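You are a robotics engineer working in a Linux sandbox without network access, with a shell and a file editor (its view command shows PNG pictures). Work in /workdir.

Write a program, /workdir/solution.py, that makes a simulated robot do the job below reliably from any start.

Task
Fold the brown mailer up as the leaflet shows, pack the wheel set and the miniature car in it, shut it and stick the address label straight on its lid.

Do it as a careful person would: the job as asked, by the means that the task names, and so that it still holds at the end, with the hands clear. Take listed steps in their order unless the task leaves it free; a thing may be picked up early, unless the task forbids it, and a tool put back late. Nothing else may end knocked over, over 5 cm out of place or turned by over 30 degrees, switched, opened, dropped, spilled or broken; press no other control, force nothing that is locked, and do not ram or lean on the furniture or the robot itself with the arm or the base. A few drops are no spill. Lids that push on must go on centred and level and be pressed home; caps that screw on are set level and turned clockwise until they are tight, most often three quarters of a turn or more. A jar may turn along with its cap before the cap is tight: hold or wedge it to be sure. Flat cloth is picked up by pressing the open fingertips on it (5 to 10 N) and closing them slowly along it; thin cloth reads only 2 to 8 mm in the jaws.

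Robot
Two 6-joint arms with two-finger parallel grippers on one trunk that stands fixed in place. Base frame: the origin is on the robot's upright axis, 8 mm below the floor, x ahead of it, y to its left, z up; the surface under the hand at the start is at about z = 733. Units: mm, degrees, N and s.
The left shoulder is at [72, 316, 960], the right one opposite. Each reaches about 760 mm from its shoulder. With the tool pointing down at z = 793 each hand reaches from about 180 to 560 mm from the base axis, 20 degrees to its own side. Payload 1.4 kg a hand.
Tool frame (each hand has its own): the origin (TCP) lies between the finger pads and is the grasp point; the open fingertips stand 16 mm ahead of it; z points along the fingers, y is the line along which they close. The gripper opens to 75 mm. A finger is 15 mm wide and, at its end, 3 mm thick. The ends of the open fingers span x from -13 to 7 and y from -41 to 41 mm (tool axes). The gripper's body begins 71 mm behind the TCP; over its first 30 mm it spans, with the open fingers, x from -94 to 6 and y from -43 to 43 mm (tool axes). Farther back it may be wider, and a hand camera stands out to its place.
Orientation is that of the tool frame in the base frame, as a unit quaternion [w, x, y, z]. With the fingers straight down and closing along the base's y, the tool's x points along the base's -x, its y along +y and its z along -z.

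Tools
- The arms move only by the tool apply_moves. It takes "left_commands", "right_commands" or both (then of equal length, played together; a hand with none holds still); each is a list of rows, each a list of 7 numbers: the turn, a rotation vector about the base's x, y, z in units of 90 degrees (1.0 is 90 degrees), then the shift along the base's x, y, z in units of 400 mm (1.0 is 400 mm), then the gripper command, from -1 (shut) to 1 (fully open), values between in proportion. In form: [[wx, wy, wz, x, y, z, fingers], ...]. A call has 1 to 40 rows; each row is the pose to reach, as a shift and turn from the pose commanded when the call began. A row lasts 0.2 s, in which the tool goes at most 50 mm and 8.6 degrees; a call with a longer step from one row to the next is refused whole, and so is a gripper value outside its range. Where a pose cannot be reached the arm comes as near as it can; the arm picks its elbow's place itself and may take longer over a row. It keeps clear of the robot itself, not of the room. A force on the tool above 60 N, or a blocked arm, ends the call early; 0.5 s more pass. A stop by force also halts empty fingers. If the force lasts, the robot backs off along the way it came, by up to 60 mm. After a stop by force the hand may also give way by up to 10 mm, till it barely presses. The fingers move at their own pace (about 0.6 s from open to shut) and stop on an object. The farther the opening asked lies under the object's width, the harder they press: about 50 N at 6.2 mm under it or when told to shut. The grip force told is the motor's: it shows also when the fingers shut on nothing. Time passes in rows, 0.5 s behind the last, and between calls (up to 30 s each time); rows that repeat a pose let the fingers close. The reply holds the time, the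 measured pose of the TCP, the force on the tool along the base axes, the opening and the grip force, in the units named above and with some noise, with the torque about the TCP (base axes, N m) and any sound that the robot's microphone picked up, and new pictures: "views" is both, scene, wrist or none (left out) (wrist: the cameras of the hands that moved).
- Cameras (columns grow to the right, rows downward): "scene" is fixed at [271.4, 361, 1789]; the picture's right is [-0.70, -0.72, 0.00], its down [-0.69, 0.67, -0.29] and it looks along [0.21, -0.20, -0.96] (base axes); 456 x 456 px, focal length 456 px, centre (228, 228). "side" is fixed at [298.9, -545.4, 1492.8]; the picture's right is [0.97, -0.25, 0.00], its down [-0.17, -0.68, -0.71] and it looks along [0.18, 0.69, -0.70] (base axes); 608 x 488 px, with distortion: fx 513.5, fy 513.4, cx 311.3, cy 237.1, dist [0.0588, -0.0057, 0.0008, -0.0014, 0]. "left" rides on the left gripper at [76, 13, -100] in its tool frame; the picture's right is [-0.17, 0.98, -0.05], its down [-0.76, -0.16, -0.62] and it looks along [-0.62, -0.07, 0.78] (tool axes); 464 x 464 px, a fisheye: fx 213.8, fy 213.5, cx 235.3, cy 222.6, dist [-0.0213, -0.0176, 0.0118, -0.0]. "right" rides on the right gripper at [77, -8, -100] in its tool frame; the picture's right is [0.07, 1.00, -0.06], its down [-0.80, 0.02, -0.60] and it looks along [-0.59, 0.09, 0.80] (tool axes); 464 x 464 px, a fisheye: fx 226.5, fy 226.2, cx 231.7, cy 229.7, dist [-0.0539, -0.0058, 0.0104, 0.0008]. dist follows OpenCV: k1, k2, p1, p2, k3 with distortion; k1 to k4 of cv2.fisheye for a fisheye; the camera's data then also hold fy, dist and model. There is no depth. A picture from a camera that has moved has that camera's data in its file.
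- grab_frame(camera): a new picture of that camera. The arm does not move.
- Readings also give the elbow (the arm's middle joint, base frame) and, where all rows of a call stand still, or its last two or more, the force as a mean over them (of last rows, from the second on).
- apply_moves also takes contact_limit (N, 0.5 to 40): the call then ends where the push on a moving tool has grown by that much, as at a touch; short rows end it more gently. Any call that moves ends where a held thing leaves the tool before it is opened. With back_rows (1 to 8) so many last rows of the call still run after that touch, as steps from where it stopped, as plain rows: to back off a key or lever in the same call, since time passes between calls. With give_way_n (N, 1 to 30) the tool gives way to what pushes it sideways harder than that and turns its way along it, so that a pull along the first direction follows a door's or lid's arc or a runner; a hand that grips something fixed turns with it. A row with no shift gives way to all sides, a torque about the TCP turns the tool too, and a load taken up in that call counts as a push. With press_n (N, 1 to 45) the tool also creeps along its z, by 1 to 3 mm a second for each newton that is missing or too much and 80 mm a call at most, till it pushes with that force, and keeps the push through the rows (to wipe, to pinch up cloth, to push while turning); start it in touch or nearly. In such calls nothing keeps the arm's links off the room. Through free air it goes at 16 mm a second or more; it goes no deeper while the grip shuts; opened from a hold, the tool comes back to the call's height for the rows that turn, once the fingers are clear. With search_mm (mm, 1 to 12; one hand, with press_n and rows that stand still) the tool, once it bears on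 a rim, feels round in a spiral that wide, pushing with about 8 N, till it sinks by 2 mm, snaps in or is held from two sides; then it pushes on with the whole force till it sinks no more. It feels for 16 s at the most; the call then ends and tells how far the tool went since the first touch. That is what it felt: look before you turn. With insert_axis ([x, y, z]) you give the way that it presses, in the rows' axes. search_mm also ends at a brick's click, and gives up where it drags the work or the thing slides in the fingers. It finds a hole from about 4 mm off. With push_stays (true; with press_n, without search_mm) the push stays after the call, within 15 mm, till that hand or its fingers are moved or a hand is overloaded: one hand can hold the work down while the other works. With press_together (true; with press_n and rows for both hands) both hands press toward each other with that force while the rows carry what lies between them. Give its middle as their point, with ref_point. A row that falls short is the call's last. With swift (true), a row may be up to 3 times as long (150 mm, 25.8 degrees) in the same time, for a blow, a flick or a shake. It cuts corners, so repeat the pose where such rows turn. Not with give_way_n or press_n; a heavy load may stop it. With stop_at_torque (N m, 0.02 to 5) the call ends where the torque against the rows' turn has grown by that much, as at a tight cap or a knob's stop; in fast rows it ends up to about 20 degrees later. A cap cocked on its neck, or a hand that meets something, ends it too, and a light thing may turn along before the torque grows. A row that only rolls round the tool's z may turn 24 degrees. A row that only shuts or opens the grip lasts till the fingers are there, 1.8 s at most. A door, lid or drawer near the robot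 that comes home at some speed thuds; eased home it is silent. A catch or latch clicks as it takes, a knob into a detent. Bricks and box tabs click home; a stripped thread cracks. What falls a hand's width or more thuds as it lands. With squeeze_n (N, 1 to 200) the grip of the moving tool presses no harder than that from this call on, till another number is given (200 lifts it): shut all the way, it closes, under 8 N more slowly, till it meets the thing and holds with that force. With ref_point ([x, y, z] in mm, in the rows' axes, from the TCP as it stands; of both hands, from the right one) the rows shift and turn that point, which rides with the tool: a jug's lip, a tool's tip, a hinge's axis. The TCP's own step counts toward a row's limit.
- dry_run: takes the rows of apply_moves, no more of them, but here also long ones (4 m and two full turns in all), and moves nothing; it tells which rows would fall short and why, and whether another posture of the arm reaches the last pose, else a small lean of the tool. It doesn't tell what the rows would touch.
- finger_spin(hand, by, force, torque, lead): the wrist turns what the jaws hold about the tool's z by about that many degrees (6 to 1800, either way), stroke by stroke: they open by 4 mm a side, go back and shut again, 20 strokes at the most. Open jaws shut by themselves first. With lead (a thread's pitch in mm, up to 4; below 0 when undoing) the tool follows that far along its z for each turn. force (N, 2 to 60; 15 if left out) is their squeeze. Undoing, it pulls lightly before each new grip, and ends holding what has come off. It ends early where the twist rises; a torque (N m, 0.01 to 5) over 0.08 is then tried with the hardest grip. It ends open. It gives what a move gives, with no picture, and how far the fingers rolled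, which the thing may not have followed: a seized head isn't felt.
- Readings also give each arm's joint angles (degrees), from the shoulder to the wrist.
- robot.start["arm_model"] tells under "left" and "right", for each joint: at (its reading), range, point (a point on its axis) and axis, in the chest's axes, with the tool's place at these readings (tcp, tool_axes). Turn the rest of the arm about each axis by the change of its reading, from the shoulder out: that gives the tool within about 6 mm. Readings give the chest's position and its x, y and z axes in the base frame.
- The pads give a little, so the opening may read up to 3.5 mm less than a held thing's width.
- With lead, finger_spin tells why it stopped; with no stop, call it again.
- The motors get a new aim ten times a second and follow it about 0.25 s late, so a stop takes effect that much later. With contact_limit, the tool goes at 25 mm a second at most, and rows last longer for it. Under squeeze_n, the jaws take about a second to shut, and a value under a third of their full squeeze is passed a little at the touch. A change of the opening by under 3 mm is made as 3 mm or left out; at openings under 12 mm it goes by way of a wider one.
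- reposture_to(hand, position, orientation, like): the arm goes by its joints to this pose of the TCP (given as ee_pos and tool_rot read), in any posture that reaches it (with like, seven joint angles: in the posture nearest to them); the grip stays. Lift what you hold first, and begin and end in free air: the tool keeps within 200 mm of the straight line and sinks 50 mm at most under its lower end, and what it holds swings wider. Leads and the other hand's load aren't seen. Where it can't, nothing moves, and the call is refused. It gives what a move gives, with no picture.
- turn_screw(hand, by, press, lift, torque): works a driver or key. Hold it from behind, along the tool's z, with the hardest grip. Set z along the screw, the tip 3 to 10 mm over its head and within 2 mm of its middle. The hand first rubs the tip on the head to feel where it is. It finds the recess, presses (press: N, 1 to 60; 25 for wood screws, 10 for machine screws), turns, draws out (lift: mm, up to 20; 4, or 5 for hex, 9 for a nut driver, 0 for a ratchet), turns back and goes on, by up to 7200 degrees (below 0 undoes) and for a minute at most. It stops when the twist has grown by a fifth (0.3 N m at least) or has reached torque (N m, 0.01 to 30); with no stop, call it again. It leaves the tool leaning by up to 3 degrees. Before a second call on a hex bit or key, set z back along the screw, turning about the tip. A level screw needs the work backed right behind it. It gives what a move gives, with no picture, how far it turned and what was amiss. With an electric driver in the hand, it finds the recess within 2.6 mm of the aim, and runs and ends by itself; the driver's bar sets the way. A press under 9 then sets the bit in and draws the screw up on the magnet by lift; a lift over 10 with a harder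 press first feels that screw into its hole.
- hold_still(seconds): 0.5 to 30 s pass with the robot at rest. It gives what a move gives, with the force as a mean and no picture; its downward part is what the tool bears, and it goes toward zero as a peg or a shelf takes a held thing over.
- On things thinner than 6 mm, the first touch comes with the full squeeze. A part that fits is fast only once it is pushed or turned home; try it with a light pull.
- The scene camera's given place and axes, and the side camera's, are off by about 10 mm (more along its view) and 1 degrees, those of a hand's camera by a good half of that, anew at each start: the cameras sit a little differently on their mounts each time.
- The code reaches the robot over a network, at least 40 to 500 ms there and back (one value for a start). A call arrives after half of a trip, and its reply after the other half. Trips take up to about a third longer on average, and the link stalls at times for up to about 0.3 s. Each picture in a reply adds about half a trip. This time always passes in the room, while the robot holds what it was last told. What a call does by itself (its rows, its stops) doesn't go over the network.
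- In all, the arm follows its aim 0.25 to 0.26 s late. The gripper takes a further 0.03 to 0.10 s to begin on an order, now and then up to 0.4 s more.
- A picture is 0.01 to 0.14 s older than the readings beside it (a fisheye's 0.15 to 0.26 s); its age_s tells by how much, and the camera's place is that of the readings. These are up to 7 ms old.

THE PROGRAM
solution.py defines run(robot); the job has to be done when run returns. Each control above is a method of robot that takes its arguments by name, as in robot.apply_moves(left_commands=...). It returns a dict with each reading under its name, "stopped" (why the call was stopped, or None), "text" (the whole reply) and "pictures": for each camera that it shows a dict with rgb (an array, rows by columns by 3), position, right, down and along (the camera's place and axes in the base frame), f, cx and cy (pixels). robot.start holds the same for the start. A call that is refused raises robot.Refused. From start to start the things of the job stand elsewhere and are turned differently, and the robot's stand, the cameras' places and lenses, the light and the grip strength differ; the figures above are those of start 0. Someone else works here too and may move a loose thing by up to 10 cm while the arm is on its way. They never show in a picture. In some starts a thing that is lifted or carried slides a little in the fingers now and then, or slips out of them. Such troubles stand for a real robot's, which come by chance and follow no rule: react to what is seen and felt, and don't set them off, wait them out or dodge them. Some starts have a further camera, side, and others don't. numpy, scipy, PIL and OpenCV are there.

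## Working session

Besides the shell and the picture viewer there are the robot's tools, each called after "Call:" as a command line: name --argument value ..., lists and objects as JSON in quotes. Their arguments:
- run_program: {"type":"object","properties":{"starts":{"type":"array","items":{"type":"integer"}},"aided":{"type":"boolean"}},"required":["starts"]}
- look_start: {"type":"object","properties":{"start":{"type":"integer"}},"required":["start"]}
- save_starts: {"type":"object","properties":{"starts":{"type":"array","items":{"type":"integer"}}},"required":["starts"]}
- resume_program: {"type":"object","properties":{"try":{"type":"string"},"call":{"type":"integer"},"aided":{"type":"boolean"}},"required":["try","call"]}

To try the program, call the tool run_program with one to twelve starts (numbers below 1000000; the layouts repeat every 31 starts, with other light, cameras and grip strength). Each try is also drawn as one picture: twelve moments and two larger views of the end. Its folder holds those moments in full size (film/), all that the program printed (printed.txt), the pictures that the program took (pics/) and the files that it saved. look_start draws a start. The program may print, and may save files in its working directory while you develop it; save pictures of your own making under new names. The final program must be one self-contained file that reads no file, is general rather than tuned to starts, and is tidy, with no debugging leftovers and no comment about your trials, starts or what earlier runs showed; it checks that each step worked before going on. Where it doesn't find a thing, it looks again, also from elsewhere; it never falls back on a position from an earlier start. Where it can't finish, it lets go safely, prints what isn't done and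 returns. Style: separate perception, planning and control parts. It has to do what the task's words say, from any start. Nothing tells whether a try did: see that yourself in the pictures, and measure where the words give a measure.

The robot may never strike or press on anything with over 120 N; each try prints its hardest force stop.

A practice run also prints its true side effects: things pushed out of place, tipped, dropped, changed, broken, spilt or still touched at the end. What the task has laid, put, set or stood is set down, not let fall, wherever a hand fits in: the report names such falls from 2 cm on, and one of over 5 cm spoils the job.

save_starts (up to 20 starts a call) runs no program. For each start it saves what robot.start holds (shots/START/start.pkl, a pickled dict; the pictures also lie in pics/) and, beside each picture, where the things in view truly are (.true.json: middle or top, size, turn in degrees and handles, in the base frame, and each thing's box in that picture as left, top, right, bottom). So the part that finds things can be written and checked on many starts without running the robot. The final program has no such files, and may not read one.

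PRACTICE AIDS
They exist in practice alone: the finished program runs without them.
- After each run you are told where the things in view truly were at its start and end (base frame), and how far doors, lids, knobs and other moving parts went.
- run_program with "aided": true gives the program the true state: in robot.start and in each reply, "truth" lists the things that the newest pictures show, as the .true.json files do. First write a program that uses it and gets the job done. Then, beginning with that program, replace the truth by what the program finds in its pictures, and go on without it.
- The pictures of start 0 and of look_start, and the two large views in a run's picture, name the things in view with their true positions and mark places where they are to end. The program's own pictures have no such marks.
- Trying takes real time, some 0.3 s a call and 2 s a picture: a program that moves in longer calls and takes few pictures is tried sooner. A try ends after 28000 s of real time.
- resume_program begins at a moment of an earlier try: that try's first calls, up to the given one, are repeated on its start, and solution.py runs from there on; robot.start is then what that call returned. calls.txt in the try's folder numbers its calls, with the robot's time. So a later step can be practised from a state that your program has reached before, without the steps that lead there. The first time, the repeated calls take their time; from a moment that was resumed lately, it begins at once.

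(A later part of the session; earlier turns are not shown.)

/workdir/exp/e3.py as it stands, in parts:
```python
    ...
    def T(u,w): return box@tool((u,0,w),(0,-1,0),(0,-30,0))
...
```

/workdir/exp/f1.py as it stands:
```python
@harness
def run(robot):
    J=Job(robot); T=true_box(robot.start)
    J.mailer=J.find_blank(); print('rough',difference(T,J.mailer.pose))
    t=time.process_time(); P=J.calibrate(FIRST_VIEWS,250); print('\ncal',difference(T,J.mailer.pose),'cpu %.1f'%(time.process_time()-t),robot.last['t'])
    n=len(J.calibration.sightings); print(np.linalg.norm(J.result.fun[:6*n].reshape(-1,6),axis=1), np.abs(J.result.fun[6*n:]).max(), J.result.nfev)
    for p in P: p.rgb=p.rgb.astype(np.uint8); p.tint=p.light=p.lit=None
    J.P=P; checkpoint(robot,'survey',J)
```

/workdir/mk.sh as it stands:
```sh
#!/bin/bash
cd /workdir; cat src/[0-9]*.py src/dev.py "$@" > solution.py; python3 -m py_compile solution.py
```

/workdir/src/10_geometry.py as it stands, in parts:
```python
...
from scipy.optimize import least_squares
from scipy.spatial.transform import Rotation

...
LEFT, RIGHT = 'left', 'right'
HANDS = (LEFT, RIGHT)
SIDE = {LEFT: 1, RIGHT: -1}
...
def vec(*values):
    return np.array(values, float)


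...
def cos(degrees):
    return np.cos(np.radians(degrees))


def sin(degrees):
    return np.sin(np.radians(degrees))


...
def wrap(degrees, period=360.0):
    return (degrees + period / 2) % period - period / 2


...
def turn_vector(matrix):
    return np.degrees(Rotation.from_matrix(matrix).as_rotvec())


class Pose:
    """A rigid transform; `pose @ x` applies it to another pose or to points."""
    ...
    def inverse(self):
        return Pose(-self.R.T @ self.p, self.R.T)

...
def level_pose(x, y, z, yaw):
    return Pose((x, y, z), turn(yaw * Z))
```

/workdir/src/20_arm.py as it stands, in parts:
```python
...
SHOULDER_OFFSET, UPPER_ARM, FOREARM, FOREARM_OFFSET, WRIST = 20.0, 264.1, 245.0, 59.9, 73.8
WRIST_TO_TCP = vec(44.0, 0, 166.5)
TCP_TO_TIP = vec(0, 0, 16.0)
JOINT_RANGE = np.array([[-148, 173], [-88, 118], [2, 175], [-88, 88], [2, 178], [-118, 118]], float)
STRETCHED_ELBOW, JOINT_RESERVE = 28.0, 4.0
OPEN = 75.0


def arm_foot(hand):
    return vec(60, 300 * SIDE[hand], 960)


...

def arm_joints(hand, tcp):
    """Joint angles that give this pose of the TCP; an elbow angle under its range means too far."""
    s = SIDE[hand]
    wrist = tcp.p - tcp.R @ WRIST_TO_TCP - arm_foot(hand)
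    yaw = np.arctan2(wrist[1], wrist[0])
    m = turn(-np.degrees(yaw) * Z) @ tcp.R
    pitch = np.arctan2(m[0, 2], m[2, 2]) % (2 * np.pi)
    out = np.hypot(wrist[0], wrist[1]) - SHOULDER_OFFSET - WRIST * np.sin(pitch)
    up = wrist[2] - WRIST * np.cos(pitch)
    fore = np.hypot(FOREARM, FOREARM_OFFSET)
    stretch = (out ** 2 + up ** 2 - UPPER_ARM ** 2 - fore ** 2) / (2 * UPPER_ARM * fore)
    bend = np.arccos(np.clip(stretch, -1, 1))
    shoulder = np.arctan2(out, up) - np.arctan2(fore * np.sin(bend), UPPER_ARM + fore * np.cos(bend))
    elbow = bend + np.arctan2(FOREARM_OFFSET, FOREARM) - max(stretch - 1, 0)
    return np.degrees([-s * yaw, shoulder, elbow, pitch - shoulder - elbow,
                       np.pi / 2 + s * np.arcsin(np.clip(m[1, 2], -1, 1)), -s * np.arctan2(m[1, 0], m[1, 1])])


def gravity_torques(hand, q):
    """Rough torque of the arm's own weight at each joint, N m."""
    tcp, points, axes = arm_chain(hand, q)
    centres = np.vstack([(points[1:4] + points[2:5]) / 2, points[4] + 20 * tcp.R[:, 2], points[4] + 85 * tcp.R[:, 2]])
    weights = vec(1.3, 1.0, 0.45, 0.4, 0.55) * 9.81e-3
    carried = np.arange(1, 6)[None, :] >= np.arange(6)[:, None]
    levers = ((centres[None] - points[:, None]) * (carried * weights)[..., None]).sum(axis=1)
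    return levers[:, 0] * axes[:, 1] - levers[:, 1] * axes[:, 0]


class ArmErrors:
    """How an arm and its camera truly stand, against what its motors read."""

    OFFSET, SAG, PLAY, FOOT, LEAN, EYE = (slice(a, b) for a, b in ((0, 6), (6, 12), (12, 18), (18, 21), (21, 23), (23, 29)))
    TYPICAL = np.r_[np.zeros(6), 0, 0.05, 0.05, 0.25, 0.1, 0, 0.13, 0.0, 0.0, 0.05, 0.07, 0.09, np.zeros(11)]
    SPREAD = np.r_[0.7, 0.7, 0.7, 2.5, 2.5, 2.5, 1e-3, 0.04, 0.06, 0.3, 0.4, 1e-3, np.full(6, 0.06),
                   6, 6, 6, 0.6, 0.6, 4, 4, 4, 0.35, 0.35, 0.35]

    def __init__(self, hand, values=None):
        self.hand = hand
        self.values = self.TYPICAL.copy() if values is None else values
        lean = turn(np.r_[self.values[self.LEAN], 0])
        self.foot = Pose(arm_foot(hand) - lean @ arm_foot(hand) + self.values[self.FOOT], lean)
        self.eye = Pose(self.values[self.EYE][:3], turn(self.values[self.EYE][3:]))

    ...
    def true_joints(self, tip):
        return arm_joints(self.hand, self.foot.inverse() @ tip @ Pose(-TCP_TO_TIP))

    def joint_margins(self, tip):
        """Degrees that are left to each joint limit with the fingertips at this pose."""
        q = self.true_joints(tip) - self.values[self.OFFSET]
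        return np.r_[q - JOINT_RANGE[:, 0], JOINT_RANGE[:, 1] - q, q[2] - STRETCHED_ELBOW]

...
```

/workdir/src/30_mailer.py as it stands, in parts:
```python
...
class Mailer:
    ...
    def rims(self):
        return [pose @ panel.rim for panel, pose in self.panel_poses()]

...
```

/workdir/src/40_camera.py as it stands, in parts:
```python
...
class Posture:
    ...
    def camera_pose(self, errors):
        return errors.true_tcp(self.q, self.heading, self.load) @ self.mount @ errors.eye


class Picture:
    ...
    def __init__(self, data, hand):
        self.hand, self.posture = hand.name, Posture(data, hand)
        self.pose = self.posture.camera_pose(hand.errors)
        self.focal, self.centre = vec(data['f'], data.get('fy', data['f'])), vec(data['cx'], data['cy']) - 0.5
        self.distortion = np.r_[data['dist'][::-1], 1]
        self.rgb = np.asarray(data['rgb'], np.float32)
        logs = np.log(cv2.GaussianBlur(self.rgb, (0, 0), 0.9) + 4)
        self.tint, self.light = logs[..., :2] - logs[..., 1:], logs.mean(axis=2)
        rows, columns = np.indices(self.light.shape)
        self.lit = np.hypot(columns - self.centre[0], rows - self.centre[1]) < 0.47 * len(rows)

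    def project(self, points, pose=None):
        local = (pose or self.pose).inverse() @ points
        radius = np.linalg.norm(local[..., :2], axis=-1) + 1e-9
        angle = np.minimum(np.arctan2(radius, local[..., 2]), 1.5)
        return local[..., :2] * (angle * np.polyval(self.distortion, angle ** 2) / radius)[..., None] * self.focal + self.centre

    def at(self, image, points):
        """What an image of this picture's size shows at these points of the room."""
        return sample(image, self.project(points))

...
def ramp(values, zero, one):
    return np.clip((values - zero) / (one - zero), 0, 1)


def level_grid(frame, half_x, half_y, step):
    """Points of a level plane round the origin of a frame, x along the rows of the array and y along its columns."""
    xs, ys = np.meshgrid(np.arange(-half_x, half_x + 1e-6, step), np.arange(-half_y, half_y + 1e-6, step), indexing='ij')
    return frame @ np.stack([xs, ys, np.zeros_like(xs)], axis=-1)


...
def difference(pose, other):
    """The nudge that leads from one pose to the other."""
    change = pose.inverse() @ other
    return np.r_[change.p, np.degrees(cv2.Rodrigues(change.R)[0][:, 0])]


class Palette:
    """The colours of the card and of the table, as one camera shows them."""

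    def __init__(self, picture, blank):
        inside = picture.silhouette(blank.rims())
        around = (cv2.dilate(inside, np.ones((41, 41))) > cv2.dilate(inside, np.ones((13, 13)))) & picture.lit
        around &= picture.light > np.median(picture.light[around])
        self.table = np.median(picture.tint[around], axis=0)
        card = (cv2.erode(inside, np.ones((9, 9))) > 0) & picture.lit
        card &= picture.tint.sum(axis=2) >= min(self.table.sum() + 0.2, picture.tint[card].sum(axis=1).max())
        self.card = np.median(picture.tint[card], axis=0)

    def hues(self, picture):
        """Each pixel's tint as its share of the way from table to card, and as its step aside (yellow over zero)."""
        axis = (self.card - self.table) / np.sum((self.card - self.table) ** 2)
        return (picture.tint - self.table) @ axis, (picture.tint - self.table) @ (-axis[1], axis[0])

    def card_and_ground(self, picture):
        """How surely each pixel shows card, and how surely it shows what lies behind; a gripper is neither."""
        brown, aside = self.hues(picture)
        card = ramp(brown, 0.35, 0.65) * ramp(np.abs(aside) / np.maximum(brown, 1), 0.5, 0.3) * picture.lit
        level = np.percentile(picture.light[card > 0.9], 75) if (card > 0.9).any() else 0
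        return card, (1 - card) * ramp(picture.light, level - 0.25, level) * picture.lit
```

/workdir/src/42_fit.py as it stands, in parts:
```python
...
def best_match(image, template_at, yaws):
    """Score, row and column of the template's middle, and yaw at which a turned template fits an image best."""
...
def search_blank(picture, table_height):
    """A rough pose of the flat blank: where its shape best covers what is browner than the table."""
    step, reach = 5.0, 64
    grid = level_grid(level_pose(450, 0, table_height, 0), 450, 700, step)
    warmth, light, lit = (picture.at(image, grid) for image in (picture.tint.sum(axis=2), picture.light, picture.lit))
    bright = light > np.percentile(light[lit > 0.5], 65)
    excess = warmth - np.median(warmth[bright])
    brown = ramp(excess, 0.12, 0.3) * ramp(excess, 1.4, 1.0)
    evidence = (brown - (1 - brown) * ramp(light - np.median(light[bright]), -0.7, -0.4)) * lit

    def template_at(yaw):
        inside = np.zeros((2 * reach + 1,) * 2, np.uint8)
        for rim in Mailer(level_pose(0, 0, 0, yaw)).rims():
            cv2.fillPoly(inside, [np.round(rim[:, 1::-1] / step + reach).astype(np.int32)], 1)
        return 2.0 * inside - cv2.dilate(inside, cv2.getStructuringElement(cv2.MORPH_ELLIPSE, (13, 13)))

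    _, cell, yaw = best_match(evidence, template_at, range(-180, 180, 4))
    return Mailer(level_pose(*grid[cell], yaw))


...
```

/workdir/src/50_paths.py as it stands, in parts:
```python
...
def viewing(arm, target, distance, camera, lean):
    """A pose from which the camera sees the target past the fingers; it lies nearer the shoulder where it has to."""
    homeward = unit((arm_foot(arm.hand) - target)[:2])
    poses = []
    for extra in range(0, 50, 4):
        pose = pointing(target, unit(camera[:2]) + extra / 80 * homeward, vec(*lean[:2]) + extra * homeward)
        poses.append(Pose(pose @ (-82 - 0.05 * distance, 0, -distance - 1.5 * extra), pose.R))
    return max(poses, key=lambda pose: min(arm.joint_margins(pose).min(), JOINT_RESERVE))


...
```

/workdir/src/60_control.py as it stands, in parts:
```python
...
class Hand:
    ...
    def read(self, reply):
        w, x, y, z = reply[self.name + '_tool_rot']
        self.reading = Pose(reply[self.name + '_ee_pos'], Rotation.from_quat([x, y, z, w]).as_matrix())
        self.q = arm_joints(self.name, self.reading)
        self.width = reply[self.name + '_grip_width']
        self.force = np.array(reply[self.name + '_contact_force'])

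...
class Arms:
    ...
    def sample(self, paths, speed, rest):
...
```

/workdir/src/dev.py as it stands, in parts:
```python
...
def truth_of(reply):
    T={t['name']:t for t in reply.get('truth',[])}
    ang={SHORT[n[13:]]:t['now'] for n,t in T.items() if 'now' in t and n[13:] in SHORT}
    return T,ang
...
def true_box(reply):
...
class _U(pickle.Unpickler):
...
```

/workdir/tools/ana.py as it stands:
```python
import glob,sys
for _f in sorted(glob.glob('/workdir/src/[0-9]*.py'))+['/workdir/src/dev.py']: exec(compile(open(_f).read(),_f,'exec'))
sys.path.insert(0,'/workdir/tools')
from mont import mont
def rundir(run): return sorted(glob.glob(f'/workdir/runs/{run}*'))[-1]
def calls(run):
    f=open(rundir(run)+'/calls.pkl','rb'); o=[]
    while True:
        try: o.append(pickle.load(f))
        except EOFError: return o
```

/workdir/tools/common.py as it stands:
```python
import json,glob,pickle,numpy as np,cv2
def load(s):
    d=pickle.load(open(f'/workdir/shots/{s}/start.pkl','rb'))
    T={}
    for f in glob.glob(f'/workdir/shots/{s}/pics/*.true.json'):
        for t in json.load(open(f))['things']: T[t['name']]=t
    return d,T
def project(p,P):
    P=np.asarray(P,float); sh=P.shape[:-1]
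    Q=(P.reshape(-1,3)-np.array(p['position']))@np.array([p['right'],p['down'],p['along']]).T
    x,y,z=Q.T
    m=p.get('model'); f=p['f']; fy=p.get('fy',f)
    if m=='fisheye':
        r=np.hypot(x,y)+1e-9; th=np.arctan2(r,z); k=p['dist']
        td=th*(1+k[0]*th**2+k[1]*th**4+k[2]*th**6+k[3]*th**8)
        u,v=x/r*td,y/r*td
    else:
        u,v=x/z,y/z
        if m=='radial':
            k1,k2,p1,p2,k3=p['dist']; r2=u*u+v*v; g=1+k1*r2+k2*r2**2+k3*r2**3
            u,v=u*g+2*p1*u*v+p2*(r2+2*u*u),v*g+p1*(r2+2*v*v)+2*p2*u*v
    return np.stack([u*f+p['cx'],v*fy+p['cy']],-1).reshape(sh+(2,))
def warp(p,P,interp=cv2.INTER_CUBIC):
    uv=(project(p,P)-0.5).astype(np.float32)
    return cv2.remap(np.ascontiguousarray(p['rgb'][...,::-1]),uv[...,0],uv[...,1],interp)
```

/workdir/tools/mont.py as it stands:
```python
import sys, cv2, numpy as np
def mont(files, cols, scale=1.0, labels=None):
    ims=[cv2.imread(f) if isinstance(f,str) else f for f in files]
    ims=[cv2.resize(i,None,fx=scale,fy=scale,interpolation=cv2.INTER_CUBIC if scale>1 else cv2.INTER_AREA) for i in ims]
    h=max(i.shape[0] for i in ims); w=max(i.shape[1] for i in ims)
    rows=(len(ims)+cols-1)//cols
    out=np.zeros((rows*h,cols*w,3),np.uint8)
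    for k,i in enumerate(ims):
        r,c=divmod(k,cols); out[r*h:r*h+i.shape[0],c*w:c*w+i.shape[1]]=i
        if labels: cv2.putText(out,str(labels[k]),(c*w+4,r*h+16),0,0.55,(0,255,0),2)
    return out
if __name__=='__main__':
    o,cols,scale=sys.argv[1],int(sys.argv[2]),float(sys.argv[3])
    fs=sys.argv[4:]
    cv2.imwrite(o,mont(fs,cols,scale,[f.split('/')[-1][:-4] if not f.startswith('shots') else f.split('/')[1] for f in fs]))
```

```bash
cd /workdir && cat >> tools/ana.py <<'E'
def job(run,name=None):
    out=[]
    for f in glob.glob(rundir(run)+'/ck_*.pkl'):
        u=_U(open(f,'rb')); u.robot=None; out.append(u.load())
    out.sort(key=lambda x:x[1]); return [o for o in out if name in (None,o[0])][-1][2]
def revive(p):
    p.rgb=p.rgb.astype(np.float32); logs=np.log(cv2.GaussianBlur(p.rgb,(0,0),0.9)+4); p.tint,p.light=logs[...,:2]-logs[...,1:],logs.mean(axis=2)
    r,c=np.indices(p.light.shape); p.lit=np.hypot(c-p.centre[0],r-p.centre[1])<0.47*len(r); return p
E
python3 - <<'E'
exec(open('tools/ana.py').read())
np.set_printoptions(precision=2)
for s in (4,13,26):
    J=job('060_start%d'%s); T=true_box(calls('060_start%d'%s)[0][2])
    for h in HANDS:
        S=[x for _,x in J.calibration.sightings if x.hand==h]
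        for name,sp in (('full',ArmErrors.SPREAD),('nofoot',np.r_[ArmErrors.SPREAD[:18],[.01]*5,ArmErrors.SPREAD[23:]])):
            f=lambda v: np.r_[np.ravel([x.weight@difference(T@x.camera,x.posture.camera_pose(ArmErrors(h,v))) for x in S]),(v-ArmErrors.TYPICAL)/sp]
            r=least_squares(f,ArmErrors.TYPICAL,x_scale=sp); v=r.x
            print(s,h[0],name,'%.0f'%(2*r.cost),*((v[:6],v[7:11],v[18:23],v[23:]) if name=='full' else ()))
E
```

```text
4 l full 35 [-0.07 -0.07 -0.25  1.72  0.61 -1.37] [0.03 0.04 0.35 0.37] [ 4.71 -0.92 -1.52  0.06 -0.53] [  1.    -4.39 -16.25  -0.07   0.02  -0.01]
4 l nofoot 51
4 r full 22 [-0.22  0.23  0.    1.57 -0.69 -3.16] [0.05 0.05 0.42 0.25] [ 8.46  0.31 -0.48 -0.02 -0.86] [ 0.22  2.48 -0.55  0.02 -0.19 -0.23]
4 r nofoot 84
13 l full 32 [-0.39  0.32 -0.19 -2.02 -2.07 -3.71] [ 0.03  0.03 -0.01  0.17] [-7.61  1.36  1.9   0.1  -0.62] [-3.15  1.28 -8.96 -0.35 -0.22  0.01]
13 l nofoot 61
13 r full 40 [ 0.73 -0.25  0.22  1.47  3.59  0.47] [0.04 0.07 0.36 0.54] [ 5.22  4.02  0.02 -0.01 -0.64] [ 0.63 -2.88 -3.29 -0.09  0.07  0.06]
13 r nofoot 65
26 l full 24 [ 0.69  0.   -0.19  1.7   2.67 -1.39] [0.04 0.05 0.42 0.22] [ 5.34 -5.31 -2.74 -0.06 -0.75] [-1.54  4.1   1.64 -0.21 -0.09 -0.03]
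26 l nofoot 50
26 r full 103 [ 0.21  1.1   0.26  3.78 -0.02  3.07] [ 0.1   0.03 -0.17  0.08] [ 16.8  -10.84  22.3   -0.19  -0.34] [ 0.76 -8.44  2.36  0.33  0.01  0.07]
26 r nofoot 350
```

```bash
cd /workdir && python3 - <<'E'
exec(open('tools/ana.py').read())
s=26;J=job('060_start%d'%s); T=true_box(calls('060_start%d'%s)[0][2]); h=RIGHT
S=[x for _,x in J.calibration.sightings if x.hand==h]
for x in S:
    c=x.posture.camera_pose(ArmErrors(h)); t=T@x.camera
    print(x.posture.q,(t.p-c.p),turn_vector(t.R@c.R.T),np.sqrt(np.diag(np.linalg.inv(x.weight.T@x.weight))).round(2).tolist())
ims=[]
for p in J.P[0:7:2]+J.P[11:13]:
    im=p.rgb[...,::-1].copy()
    for r in J.mailer.rims(): cv2.polylines(im,[np.round(p.project(r)*16).astype(np.int32)],True,(0,255,0),1,cv2.LINE_AA,4)
    ims.append(im)
cv2.imwrite('v/a.png',mont(ims,3,0.9))
E
```

```text
[ 62.3  44.5  45.1  45.9 108.8  28.8] [  8.4 -12.8  -0.6] [-3.2  3.7 -1.9] [2.31, 1.72, 1.39, 0.25, 0.23, 0.23]
[38.2 50.8 45.8 55.3 79.4 93. ] [16.5 -2.2  1. ] [-2.4  5.2 -2.6] [2.3, 1.9, 1.7, 0.34, 0.3, 0.2]
[15.4 71.4 44.  32.  31.8 47.9] [ 7.2  0.3 18. ] [-1.4  8.  -0.6] [1.51, 1.53, 1.62, 0.24, 0.22, 0.15]
[26.9 54.1 54.5 27.5 46.2 19.8] [-0.2 -5.7 11.9] [-2.4  7.1 -1.2] [1.67, 1.74, 1.31, 0.24, 0.23, 0.18]
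[ 48.5  44.4  46.   45.9  69.9 -31.7] [  3.3 -19.3  -2.2] [-3.9  5.3 -2. ] [1.95, 2.48, 1.34, 0.32, 0.2, 0.25]
[ 81.2  46.9  58.8  27.6 128.1 -15.4] [ 13.2 -17.4  -3.4] [-3.6  2.  -1.6] [2.01, 1.45, 1.33, 0.21, 0.23, 0.19]
[ 66.1  41.9  45.1  48.7 111.5  20.2] [  8.7 -14.3  -0.9] [-3.4  3.6 -2. ] [2.62, 2.1, 1.55, 0.28, 0.25, 0.25]
```

View /workdir/v/a.png

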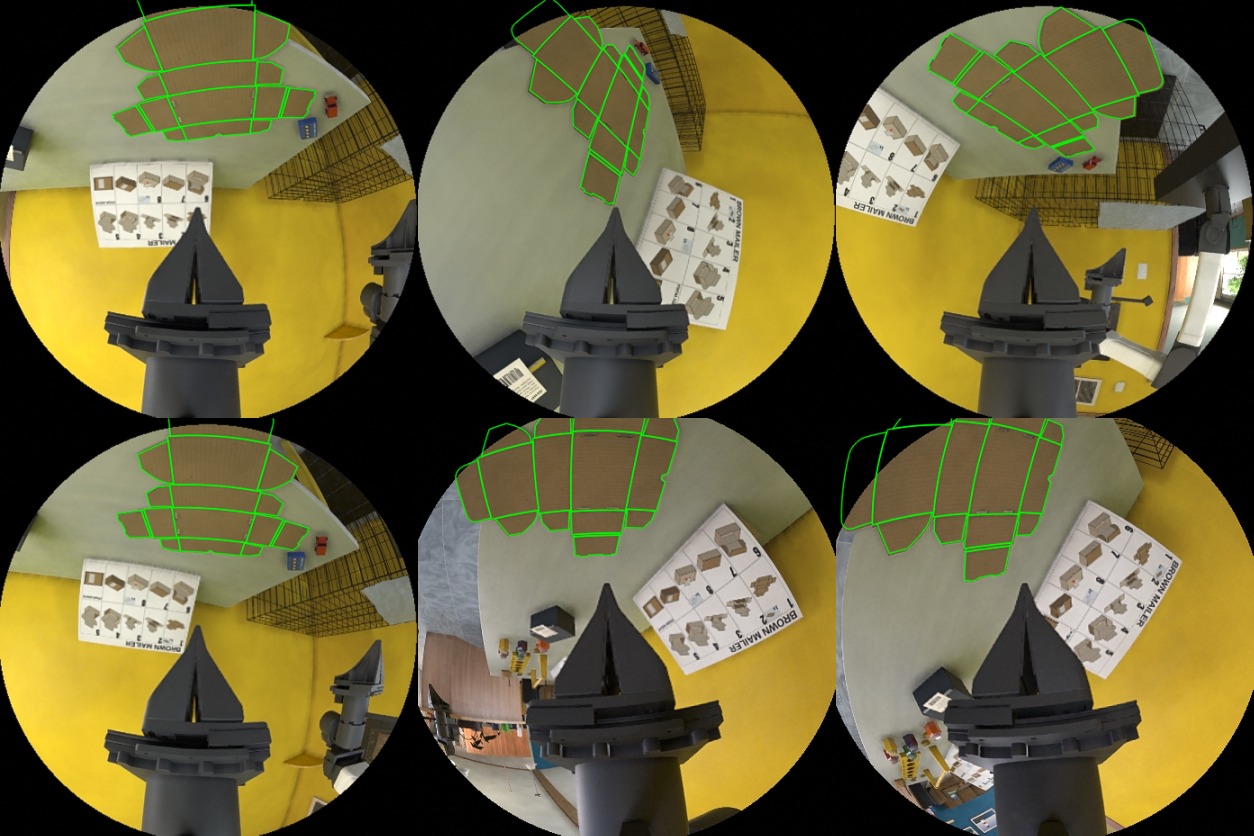

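```bash
cd /workdir && sed -i 's/(-82 - 0.05 \* distance, 0, -distance - 1.5 \* extra)/(0.25 * (distance + 1.5 * extra) - 47, 0, -distance - 1.5 * extra)/' src/50_paths.py && python3 - <<'E'
s=open('/workdir/src/20_arm.py').read()
s=s.replace("6, 6, 6, 0.6, 0.6, 4, 4, 4, 0.35, 0.35, 0.35]","5, 4, 3, 0.25, 0.3, 3.5, 3.5, 8, 0.35, 0.35, 0.35]").replace("0.05, 0.07, 0.09, np.zeros(11)]","0.05, 0.07, 0.09,\n                    np.zeros(4), -0.5, np.zeros(6)]")
open('/workdir/src/20_arm.py','w').write(s)
E
./mk.sh exp/f1.py; python3 - <<'E'
exec(open('tools/ana.py').read())
ims=[]
for s in (4,13,26):
    J=job('060_start%d'%s); c=J.mailer.pose.p
    G=level_grid(level_pose(c[0]+80,c[1],c[2],0),400,680,4.)
    st=[]
    for p in J.P:
        revive(p); loc=(p.pose@p.posture.mount.inverse()).inverse()@G; cam=p.posture.mount.p
        d=loc-cam; ang=np.degrees(np.arctan2(-d[...,0],d[...,2])); lat=np.degrees(np.arctan2(np.abs(loc[...,1]),np.hypot(d[...,0],d[...,2])))
        ok=(p.at(p.lit,G)>.9)&~((ang>28)&(lat<np.minimum(35,(ang-24)*1.1)))
        v=p.at(p.rgb,G); v[~ok]=np.nan; st.append(v)
    ims.append(np.nan_to_num(np.nanmedian(st,axis=0))[::-1,::-1,::-1].astype(np.uint8))
cv2.imwrite('v/a.png',mont(ims,3,1.2))
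E
```

```text
<stdin>:12: RuntimeWarning: All-NaN slice encountered
```

View /workdir/v/a.png

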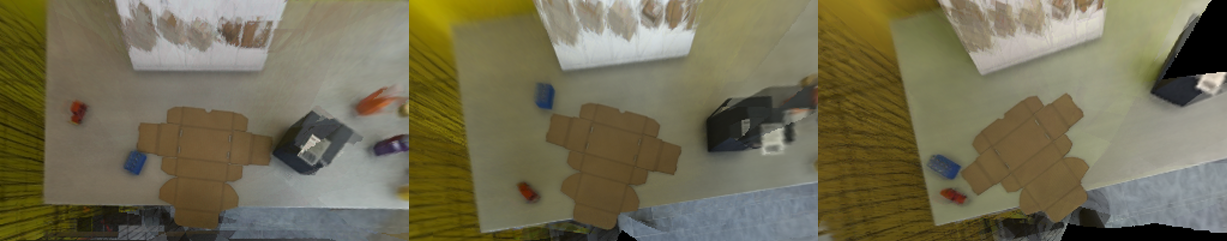

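```bash
cd /workdir && python3 - <<'E'
exec(open('tools/ana.py').read())
from common import load,warp
seen={}
for run in glob.glob('runs/060*')+glob.glob('runs/057*'):
    for n,k,r in calls(run[5:]):
        for t in r.get('truth',[]):
            if not t['name'].startswith(('brown','wheel','mini')): seen[(run[5:],t['name'])]=t
for k,t in seen.items():
    if 'jar' not in k[1] or 'lemon' in k[1]: print(k,t.get('centre'),t.get('size'),t.get('yaw'),t.get('foot_top_z'))
ims=[]
for s in range(40):
    d,T=load(s)
    if 'label feeder' in T: print(s,T['label feeder']['size'],end=' ')
    for n in ('wheel set','miniature car'):
        t=T[n]; G=level_grid(level_pose(*t['centre'],t['yaw']),55,40,1.); ims.append(warp(d['pictures']['left'],G))
cv2.imwrite('v/a.png',mont(ims,16,1))
E
```

```text
('060_start26', 'address label') [648.0, -175.0, 793.0] [54.0, 80.0, 0.0] -115.0 [792.0, 793.0]
('060_start26', 'lemon jelly jar') [591.0, -501.0, 749.0] [46.0, 53.0, 64.0] -46.0 [717.0, 781.0]
('060_start26', 'label feeder') [687.0, -193.0, 755.0] [120.0, 118.0, 75.0] -115.0 [717.0, 792.0]
('060_start4', 'address label') [382.0, -356.0, 794.0] [54.0, 80.0, 0.0] -125.0 [793.0, 795.0]
('060_start4', 'label feeder') [417.0, -381.0, 756.0] [120.0, 118.0, 75.0] -125.0 [719.0, 794.0]
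('060_start4', 'lemon jelly jar') [280.0, -738.0, 751.0] [46.0, 53.0, 64.0] -107.0 [719.0, 783.0]
('060_start4', 'crate cover') [60.0, 833.0, 797.0] None None None
('060_start13', 'address label') [549.0, -189.0, 806.0] [54.0, 80.0, 0.0] -86.0 [806.0, 807.0]
('060_start13', 'lemon jelly jar') [500.0, -501.0, 763.0] [46.0, 53.0, 64.0] -66.0 [731.0, 795.0]
('060_start13', 'label feeder') [592.0, -187.0, 769.0] [120.0, 118.0, 75.0] -86.0 [731.0, 806.0]
('057_start8', 'address label') [403.0, -375.0, 861.0] [54.0, 80.0, 0.0] -86.0 [835.0, 888.0]
('057_start8', 'label feeder') [482.0, -370.0, 755.0] [120.0, 118.0, 75.0] -86.0 [718.0, 793.0]
('057_start8', 'lemon jelly jar') [378.0, -688.0, 750.0] [46.0, 53.0, 64.0] -66.0 [718.0, 782.0]
4 [120.0, 118.0, 75.0] 16 [120.0, 118.0, 75.0] 21 [120.0, 118.0, 75.0] 37 [120.0, 118.0, 75.0] 
```

View /workdir/v/a.png

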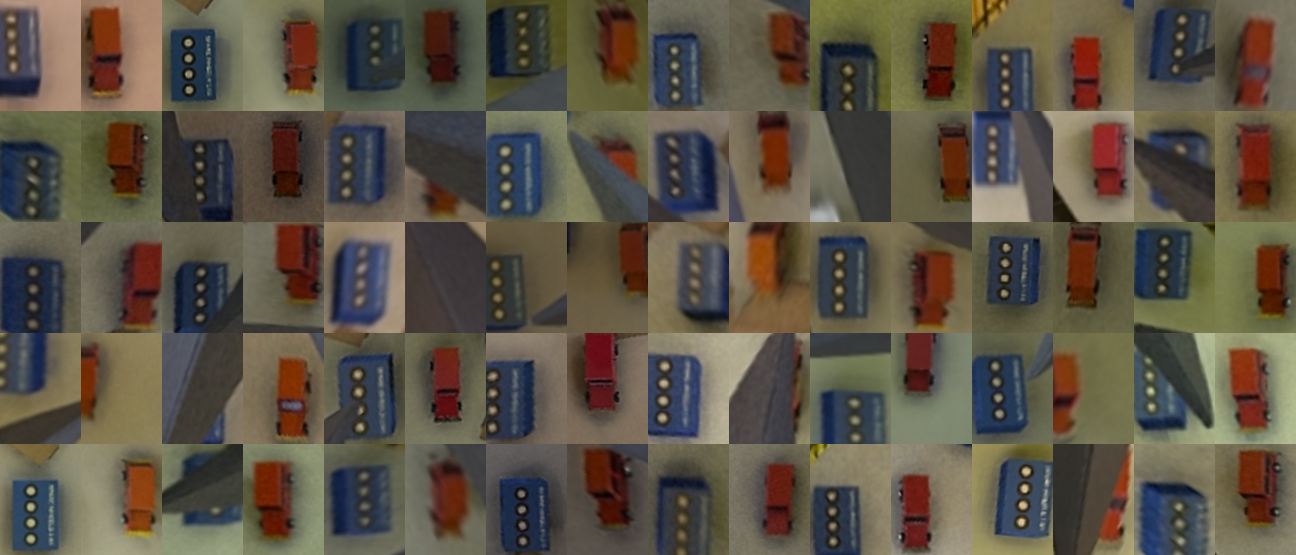

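```bash
cd /workdir && python3 - <<'E'
s=open('src/20_arm.py').read()
a=s.index('def arm_joints('); b=s.index('def gravity_torques')
s=s[:a]+'''def arm_joints(hand, p, R):
    """Joint angles for a pose of the TCP, or for arrays of poses; an elbow angle under its range means too far."""
    s = SIDE[hand]
    x, y, z = np.moveaxis(p - R @ WRIST_TO_TCP - arm_foot(hand), -1, 0)
    yaw = np.arctan2(y, x)
    aside = np.cos(yaw)[..., None] * R[..., 1, :] - np.sin(yaw)[..., None] * R[..., 0, :]
    pitch = np.arctan2(np.cos(yaw) * R[..., 0, 2] + np.sin(yaw) * R[..., 1, 2], R[..., 2, 2]) % (2 * np.pi)
    out = np.hypot(x, y) - SHOULDER_OFFSET - WRIST * np.sin(pitch)
    up = z - WRIST * np.cos(pitch)
    fore = np.hypot(FOREARM, FOREARM_OFFSET)
    stretch = (out ** 2 + up ** 2 - UPPER_ARM ** 2 - fore ** 2) / (2 * UPPER_ARM * fore)
    bend = np.arccos(np.clip(stretch, -1, 1))
    shoulder = np.arctan2(out, up) - np.arctan2(fore * np.sin(bend), UPPER_ARM + fore * np.cos(bend))
    elbow = bend + np.arctan2(FOREARM_OFFSET, FOREARM) - np.maximum(stretch - 1, 0)
    return np.degrees(np.stack([-s * yaw, shoulder, elbow, pitch - shoulder - elbow,
                                np.pi / 2 + s * np.arcsin(np.clip(aside[..., 2], -1, 1)),
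                                -s * np.arctan2(aside[..., 0], aside[..., 1])], axis=-1))


def joint_margins(q):
    """Degrees that are left to each joint limit."""
    return np.concatenate([q - JOINT_RANGE[:, 0], JOINT_RANGE[:, 1] - q, q[..., 2:3] - STRETCHED_ELBOW], axis=-1)


def gripper_hull(opening):
    """Outer points of the fingers and of the gripper's body, from the point between the fingertips, in tool axes."""
    half = opening / 2
    corners = [(7, half + 2.4, 0), (-7, half + 2.4, 0), (-26, half + 7, 20), (7, half + 13, 40), (-46, half + 13, 40),
               (-70, half + 15, 55), (7, 32, 70), (-100, 30, 65), (7, 62, 78), (-44, 66, 75), (-95, 62, 78), (7, 62, 102),
               (-95, 62, 102), (-12, 32, 200), (-76, 32, 200)]
    return np.array([(x, side * y, -back) for x, y, back in corners for side in (-1, 1)], float)


'''+s[b:]
s=s.replace("OPEN = 75.0\n","OPEN = 75.0\nCAMERA_HULL = np.array([(92, y, z) for y in (-28, 28) for z in (-108, -150)], float)\n")
s=s.replace('''        return arm_joints(self.hand, self.foot.inverse() @ tip @ Pose(-TCP_TO_TIP))''','''        tcp = self.foot.inverse() @ tip @ Pose(-TCP_TO_TIP)
        return arm_joints(self.hand, tcp.p, tcp.R)''')
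s=s.replace('''        """Degrees that are left to each joint limit with the fingertips at this pose."""
        q = self.true_joints(tip) - self.values[self.OFFSET]
        return np.r_[q - JOINT_RANGE[:, 0], JOINT_RANGE[:, 1] - q, q[2] - STRETCHED_ELBOW]''','''        return joint_margins(self.true_joints(tip) - self.values[self.OFFSET])''')
open('src/20_arm.py','w').write(s)
s=open('src/60_control.py').read()
s=s.replace("arm_joints(self.name, self.reading)","arm_joints(self.name, self.reading.p, self.reading.R)")
open('src/60_control.py','w').write(s)
s=open('src/40_camera.py').read()
a=s.index("        self.rgb = np.asarray"); b=s.index("    def project")
s=s[:a]+'''        self.rgb = np.asarray(data['rgb'], np.float32)
        logs = np.log(cv2.GaussianBlur(self.rgb, (0, 0), 0.9) + 4)
        self.tint, self.light = logs[..., :2] - logs[..., 1:], logs.mean(axis=2)
        self.clear = self.field_of_view(hand.width)

    def field_of_view(self, opening):
        """The pixels inside the lens's circle that the gripper leaves free."""
        field = cv2.circle(np.zeros(self.light.shape, np.uint8), self.centre.astype(int), int(0.47 * len(self.light)), 1, -1)
        gripper = self.project(gripper_hull(opening + 4) + TCP_TO_TIP + 3 * Z, self.posture.mount)
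        return cv2.fillConvexPoly(field, cv2.convexHull(gripper.astype(np.int32)), 0) > 0

'''+s[b:]
s=s.replace('picture.lit','picture.clear')
open('src/40_camera.py','w').write(s)
s=open('src/42_fit.py').read()
s=s.replace('picture.lit','picture.clear').replace('light, lit =','light, clear =').replace('[lit > 0.5]','[clear > 0.5]').replace(')) * lit',')) * clear')
open('src/42_fit.py','w').write(s)
s=open('tools/ana.py').read()
s=s.replace("r,c=np.indices(p.light.shape); p.lit=np.hypot(c-p.centre[0],r-p.centre[1])<0.47*len(r); return p","p.clear=p.field_of_view(getattr(p,'opening',0)); return p")
open('tools/ana.py','w').write(s)
s=open('src/10_geometry.py').read()
s=s.replace("from scipy.spatial.transform","from scipy.spatial import cKDTree\nfrom scipy.spatial.transform")
open('src/10_geometry.py','w').write(s)
E
cat > src/35_things.py <<'E'


# =====================================================================================================
# Models: the other things on the table
# =====================================================================================================

WHEEL_SET, CAR = 'wheel set', 'miniature car'
FEEDER_SIZE, LABEL_SIZE, LABEL_ON_FEEDER = vec(120, 118, 75), vec(54, 80), vec(0, -43, 75)
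GOODS_HEIGHT = 19.0


class Block:
    """A box-shaped thing; its pose is that of the middle of its foot."""

    def __init__(self, pose, size):
        self.pose, self.size = pose, np.array(size, float)

    def distance(self, points):
        """How far points are from it; below zero inside."""
        beyond = np.abs(self.pose.inverse() @ points) - self.size * (0.5, 0.5, 1)
        return np.linalg.norm(np.maximum(beyond, 0), axis=-1) + np.minimum(beyond.max(axis=-1), 0)

    def footprint(self):
        return level_grid(self.pose, *self.size[:2] / 2, self.size[1] / 4).reshape(-1, 3)


class Table:
    """The free part of the table; its frame lies at the near left corner, with x toward the leaflet."""

    def __init__(self, frame, depth, feeder):
        self.frame, self.depth, self.feeder = frame, depth, feeder

    def margin(self, points):
        """How far points lie inside the near and the left edge."""
        local = self.frame.inverse() @ points
        return np.minimum(local[..., 0], -local[..., 1])

    def clearance(self, points):
        """How far points are from the label feeder and the leaflet."""
        return np.minimum(self.feeder.distance(points), self.depth - (self.frame.inverse() @ points)[..., 0])
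E
cat > src/46_site.py <<'E'


# =====================================================================================================
# Perception: the table, the label feeder and the goods
# =====================================================================================================

def top_view(pictures, palettes, grid):
    """Tint and light against the table's at the points of a level grid, as most pictures show them; nan where none does."""
    layers = []
    for picture in pictures:
        palette, pixels = palettes[picture.hand], picture.project(grid)
        layer = sample(np.dstack([picture.tint - palette.table, picture.light - palette.table_light(picture)]), pixels)
        layers.append(np.ma.masked_array(layer, np.repeat(sample(picture.clear, pixels)[..., None] < 0.99, 3, axis=2)))
    return np.ma.median(np.ma.stack(layers), axis=0).filled(np.nan)


def edge_strengths(view):
    """For each row of a top view, how clearly the colour changes across it all along."""
    change = np.linalg.norm(view[4:] + view[3:-1] - view[1:-3] - view[:-4], axis=2) / 2
    strengths = np.nansum(ramp(change, 0.03, 0.18), axis=1) / np.maximum(np.isfinite(change).sum(axis=1), 25)
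    return np.pad(strengths, 2)


def first_edge(strengths, step):
    """Distance to the first clear edge."""
    first = np.argmax(strengths >= 0.7 * strengths.max())
    return step * (first + np.argmax(cv2.blur(strengths[:, None], (1, 3))[first:first + 3]))


def find_table(pictures, palettes, blank):
    """The near edge, the left edge and the foot of the leaflet are the first long lines round the blank."""
    step, middle, found = 4.0, 170, []
    grid = level_grid(level_pose(*blank.pose.p, 0), middle * step, middle * step, step)
    view = top_view(pictures, palettes, grid)
    view[cKDTree(np.vstack(blank.rims())).query(grid, distance_upper_bound=20)[0] < 20] = np.nan
    for yaw in np.arange(-30, 30.1, 1.0):
        turned = cv2.warpAffine(view, cv2.getRotationMatrix2D((middle, middle), -yaw, 1), view.shape[:2], flags=cv2.INTER_NEAREST)
        near = edge_strengths(turned[middle:middle - 90:-1, middle - 110:middle + 70])
        far = edge_strengths(turned[middle:middle + 130, middle - 45:middle + 30])
        found.append((cv2.blur(near[:, None], (1, 3)).max() + 0.3 * far.max(), yaw, turned, first_edge(near, step), first_edge(far, step)))
    _, yaw, turned, near, far = max(found, key=lambda entry: entry[0])
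    left = first_edge(edge_strengths(turned[middle - int(near / step):middle + int(far / step), middle:].swapaxes(0, 1)), step)
    return Table(level_pose(*blank.pose.p, yaw) @ Pose((-near, left, 0)), near + far, search_feeder(pictures, palettes, blank.pose.p))


def rectangle(frame, size, half, step):
    """A template that is one inside a rectangle."""
    local = frame.inverse() @ level_grid(Pose(), half, half, step)
    return np.prod(ramp(np.abs(local[..., :2]) - np.array(size[:2]) / 2, step / 2, -step / 2), axis=2)


def search_feeder(pictures, palettes, near):
    """The feeder is a dark square, with the light label over its front edge, at the height of its top."""
    step = 4.0
    grid = level_grid(level_pose(near[0] + 60, near[1] - 330, near[2] + FEEDER_SIZE[2], 0), 320, 320, step)
    dark = np.nan_to_num(2 * ramp(top_view(pictures, palettes, grid)[..., 2], -0.3, -0.8) - 1)

    def template_at(yaw):
        frame = level_pose(0, 0, 0, yaw)
        label = rectangle(frame @ Pose(LABEL_ON_FEEDER), LABEL_SIZE, 112, step)
        return (1 - label) * (2 * rectangle(frame, FEEDER_SIZE, 112, step) - rectangle(frame, FEEDER_SIZE + 30, 112, step)) - 2 * label

    _, cell, yaw = best_match(dark, template_at, range(-180, 1, 3))
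    return Block(level_pose(*grid[cell][:2], near[2], yaw), FEEDER_SIZE)


def find_good(name, picture, palette, table, near, radius):
    """The blue wheel set or the red car, if this picture shows it whole within a radius of a point; else None."""
    step = 1.5
    grid = level_grid(level_pose(near[0], near[1], table.frame.p[2] + 0.7 * GOODS_HEIGHT, 0), radius, radius, step)
    red, yellow = np.moveaxis(picture.at(picture.tint - palette.table, grid), 2, 0)
    shows = {WHEEL_SET: (red < -0.15) & (red + yellow < -0.45), CAR: red > (palette.card - palette.table)[0] + 0.35}[name]
    seen = (picture.at(picture.clear, grid) > 0.99) & (table.margin(grid) > -25) & (table.feeder.distance(grid) > 30)
    mask = cv2.morphologyEx((shows & seen).astype(np.uint8), cv2.MORPH_CLOSE, np.ones((7, 7)))
    inner, found = cv2.erode(seen.astype(np.uint8), np.ones((5, 5)), borderValue=0), []
    for outline in cv2.findContours(cv2.medianBlur(mask, 3), cv2.RETR_EXTERNAL, cv2.CHAIN_APPROX_NONE)[0]:
        columns, rows = outline[:, 0].T
        middle, (length, width), yaw = cv2.minAreaRect(grid[rows, columns, :2].astype(np.float32))
        if length < width:
            length, width, yaw = width, length, yaw + 90
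        if 50 < length < 110 and 16 < width < 75 and inner[rows, columns].all():
            found.append((cv2.contourArea(outline), Block(level_pose(*middle, table.frame.p[2], yaw), (length, width, GOODS_HEIGHT))))
    return max(found, key=lambda entry: entry[0])[1] if found else None
E
python3 - <<'E'
s=open('/workdir/src/40_camera.py').read()
s+='''
    def table_light(self, picture):
        pale = picture.clear & (np.abs(picture.tint - self.table).max(axis=2) < 0.12)
        return np.percentile(picture.light[pale if pale.sum() > 500 else picture.clear], 50)
'''
a=s.index('def level_grid'); b=s.index('class Palette')
moved=s[a:b]; s=s[:a]+s[b:]
open('/workdir/src/40_camera.py','w').write(s)
g=open('/workdir/src/10_geometry.py').read().rstrip('\n')+'\n\n\n'+moved.rstrip('\n')+'\n'
open('/workdir/src/10_geometry.py','w').write(g)
E
cat > tools/site.py <<'E'
exec(open('/workdir/tools/ana.py').read())
ims=[]
for run in sys.argv[1:]:
    J=job(run,'survey'); c=J.mailer.pose.p; P=[revive(p) for p in J.P]; T={}
    for _,_,r in calls(run)[18::-1]: T.update(truth_of(r)[0])
    W=J.mailer.pose@true_box(calls(run)[0][2]).inverse()
    t=time.time(); tb=find_table(P,J.palettes,J.mailer); l=T['address label']
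    print(run,'t %.1f'%(time.time()-t),tb.frame.p,'%.0f'%tb.frame.yaw,tb.depth,'label err',tb.feeder.pose@LABEL_ON_FEEDER-W@l['centre'],'%.0f'%(tb.feeder.pose.yaw-l['yaw']))
    for n in (WHEEL_SET,CAR):
        G=[find_good(n,p,J.palettes[p.hand],tb,c+(60,250,0),380) for p in P]
        print('   ',n[:5],T[n]['size'][:2],*['-' if g is None else '%.0f/%.0f'%(np.linalg.norm((g.pose.p-W@T[n]['centre'])[:2]),wrap(g.pose.yaw-T[n]['yaw'],180)) for g in G])
    G=level_grid(level_pose(c[0]+80,c[1],c[2],0),400,680,4.); v=np.nan_to_num(top_view(P,J.palettes,G),nan=-3)
    g=v[...,2]-(v[...,0]-v[...,1])/3; im=np.clip(170*np.exp(np.dstack([g-v[...,1],g,g+v[...,0]])),0,255).astype(np.uint8)
    im[(np.abs(tb.margin(G))<2)]=(0,255,0); im[np.abs(tb.clearance(G))<2]=(0,0,255); ims.append(im[::-1,::-1].copy())
cv2.imwrite('/workdir/v/a.png',mont(ims,min(len(ims),4),1,[r.split('start')[1] for r in sys.argv[1:]]))
E
mv tools/site.py tools/sitemap.py; python3 tools/sitemap.py 060_start4 060_start13 060_start26
```

```text
060_start4 t 0.8 [223.7 448.6 721.8] 0 460.0 label err [3.6 1.4 1.3] 95
    wheel [66.0, 44.0] 3/0 - 6/1 7/-0 4/0 2/0 2/-0 - 0/0 1/-0 - - - -
    minia [70.0, 30.0] 0/5 - 5/13 5/12 - - 1/-1 2/-0 - - - - - -
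060_start13 t 0.7 [314.6 307.4 731.3] 9 488.0 label err [-3.2  2.1  1.7] 5
    wheel [65.0, 43.0] - - - - - - - - - - - - - -
    minia [70.0, 30.0] - - - - - - - - - - - - - -
060_start26 t 0.7 [205.2 595.7 706.9] 14 472.0 label err [-15.    6.9   0.7] 112
    wheel [75.0, 49.0] - - 37/-37 17/3 12/-1 - 19/3 5/1 - - 3/1 - - 4/0
    minia [70.0, 30.0] 2/0 - 11/27 5/24 2/5 6/2 4/0 - - 2/0 - - - -
```

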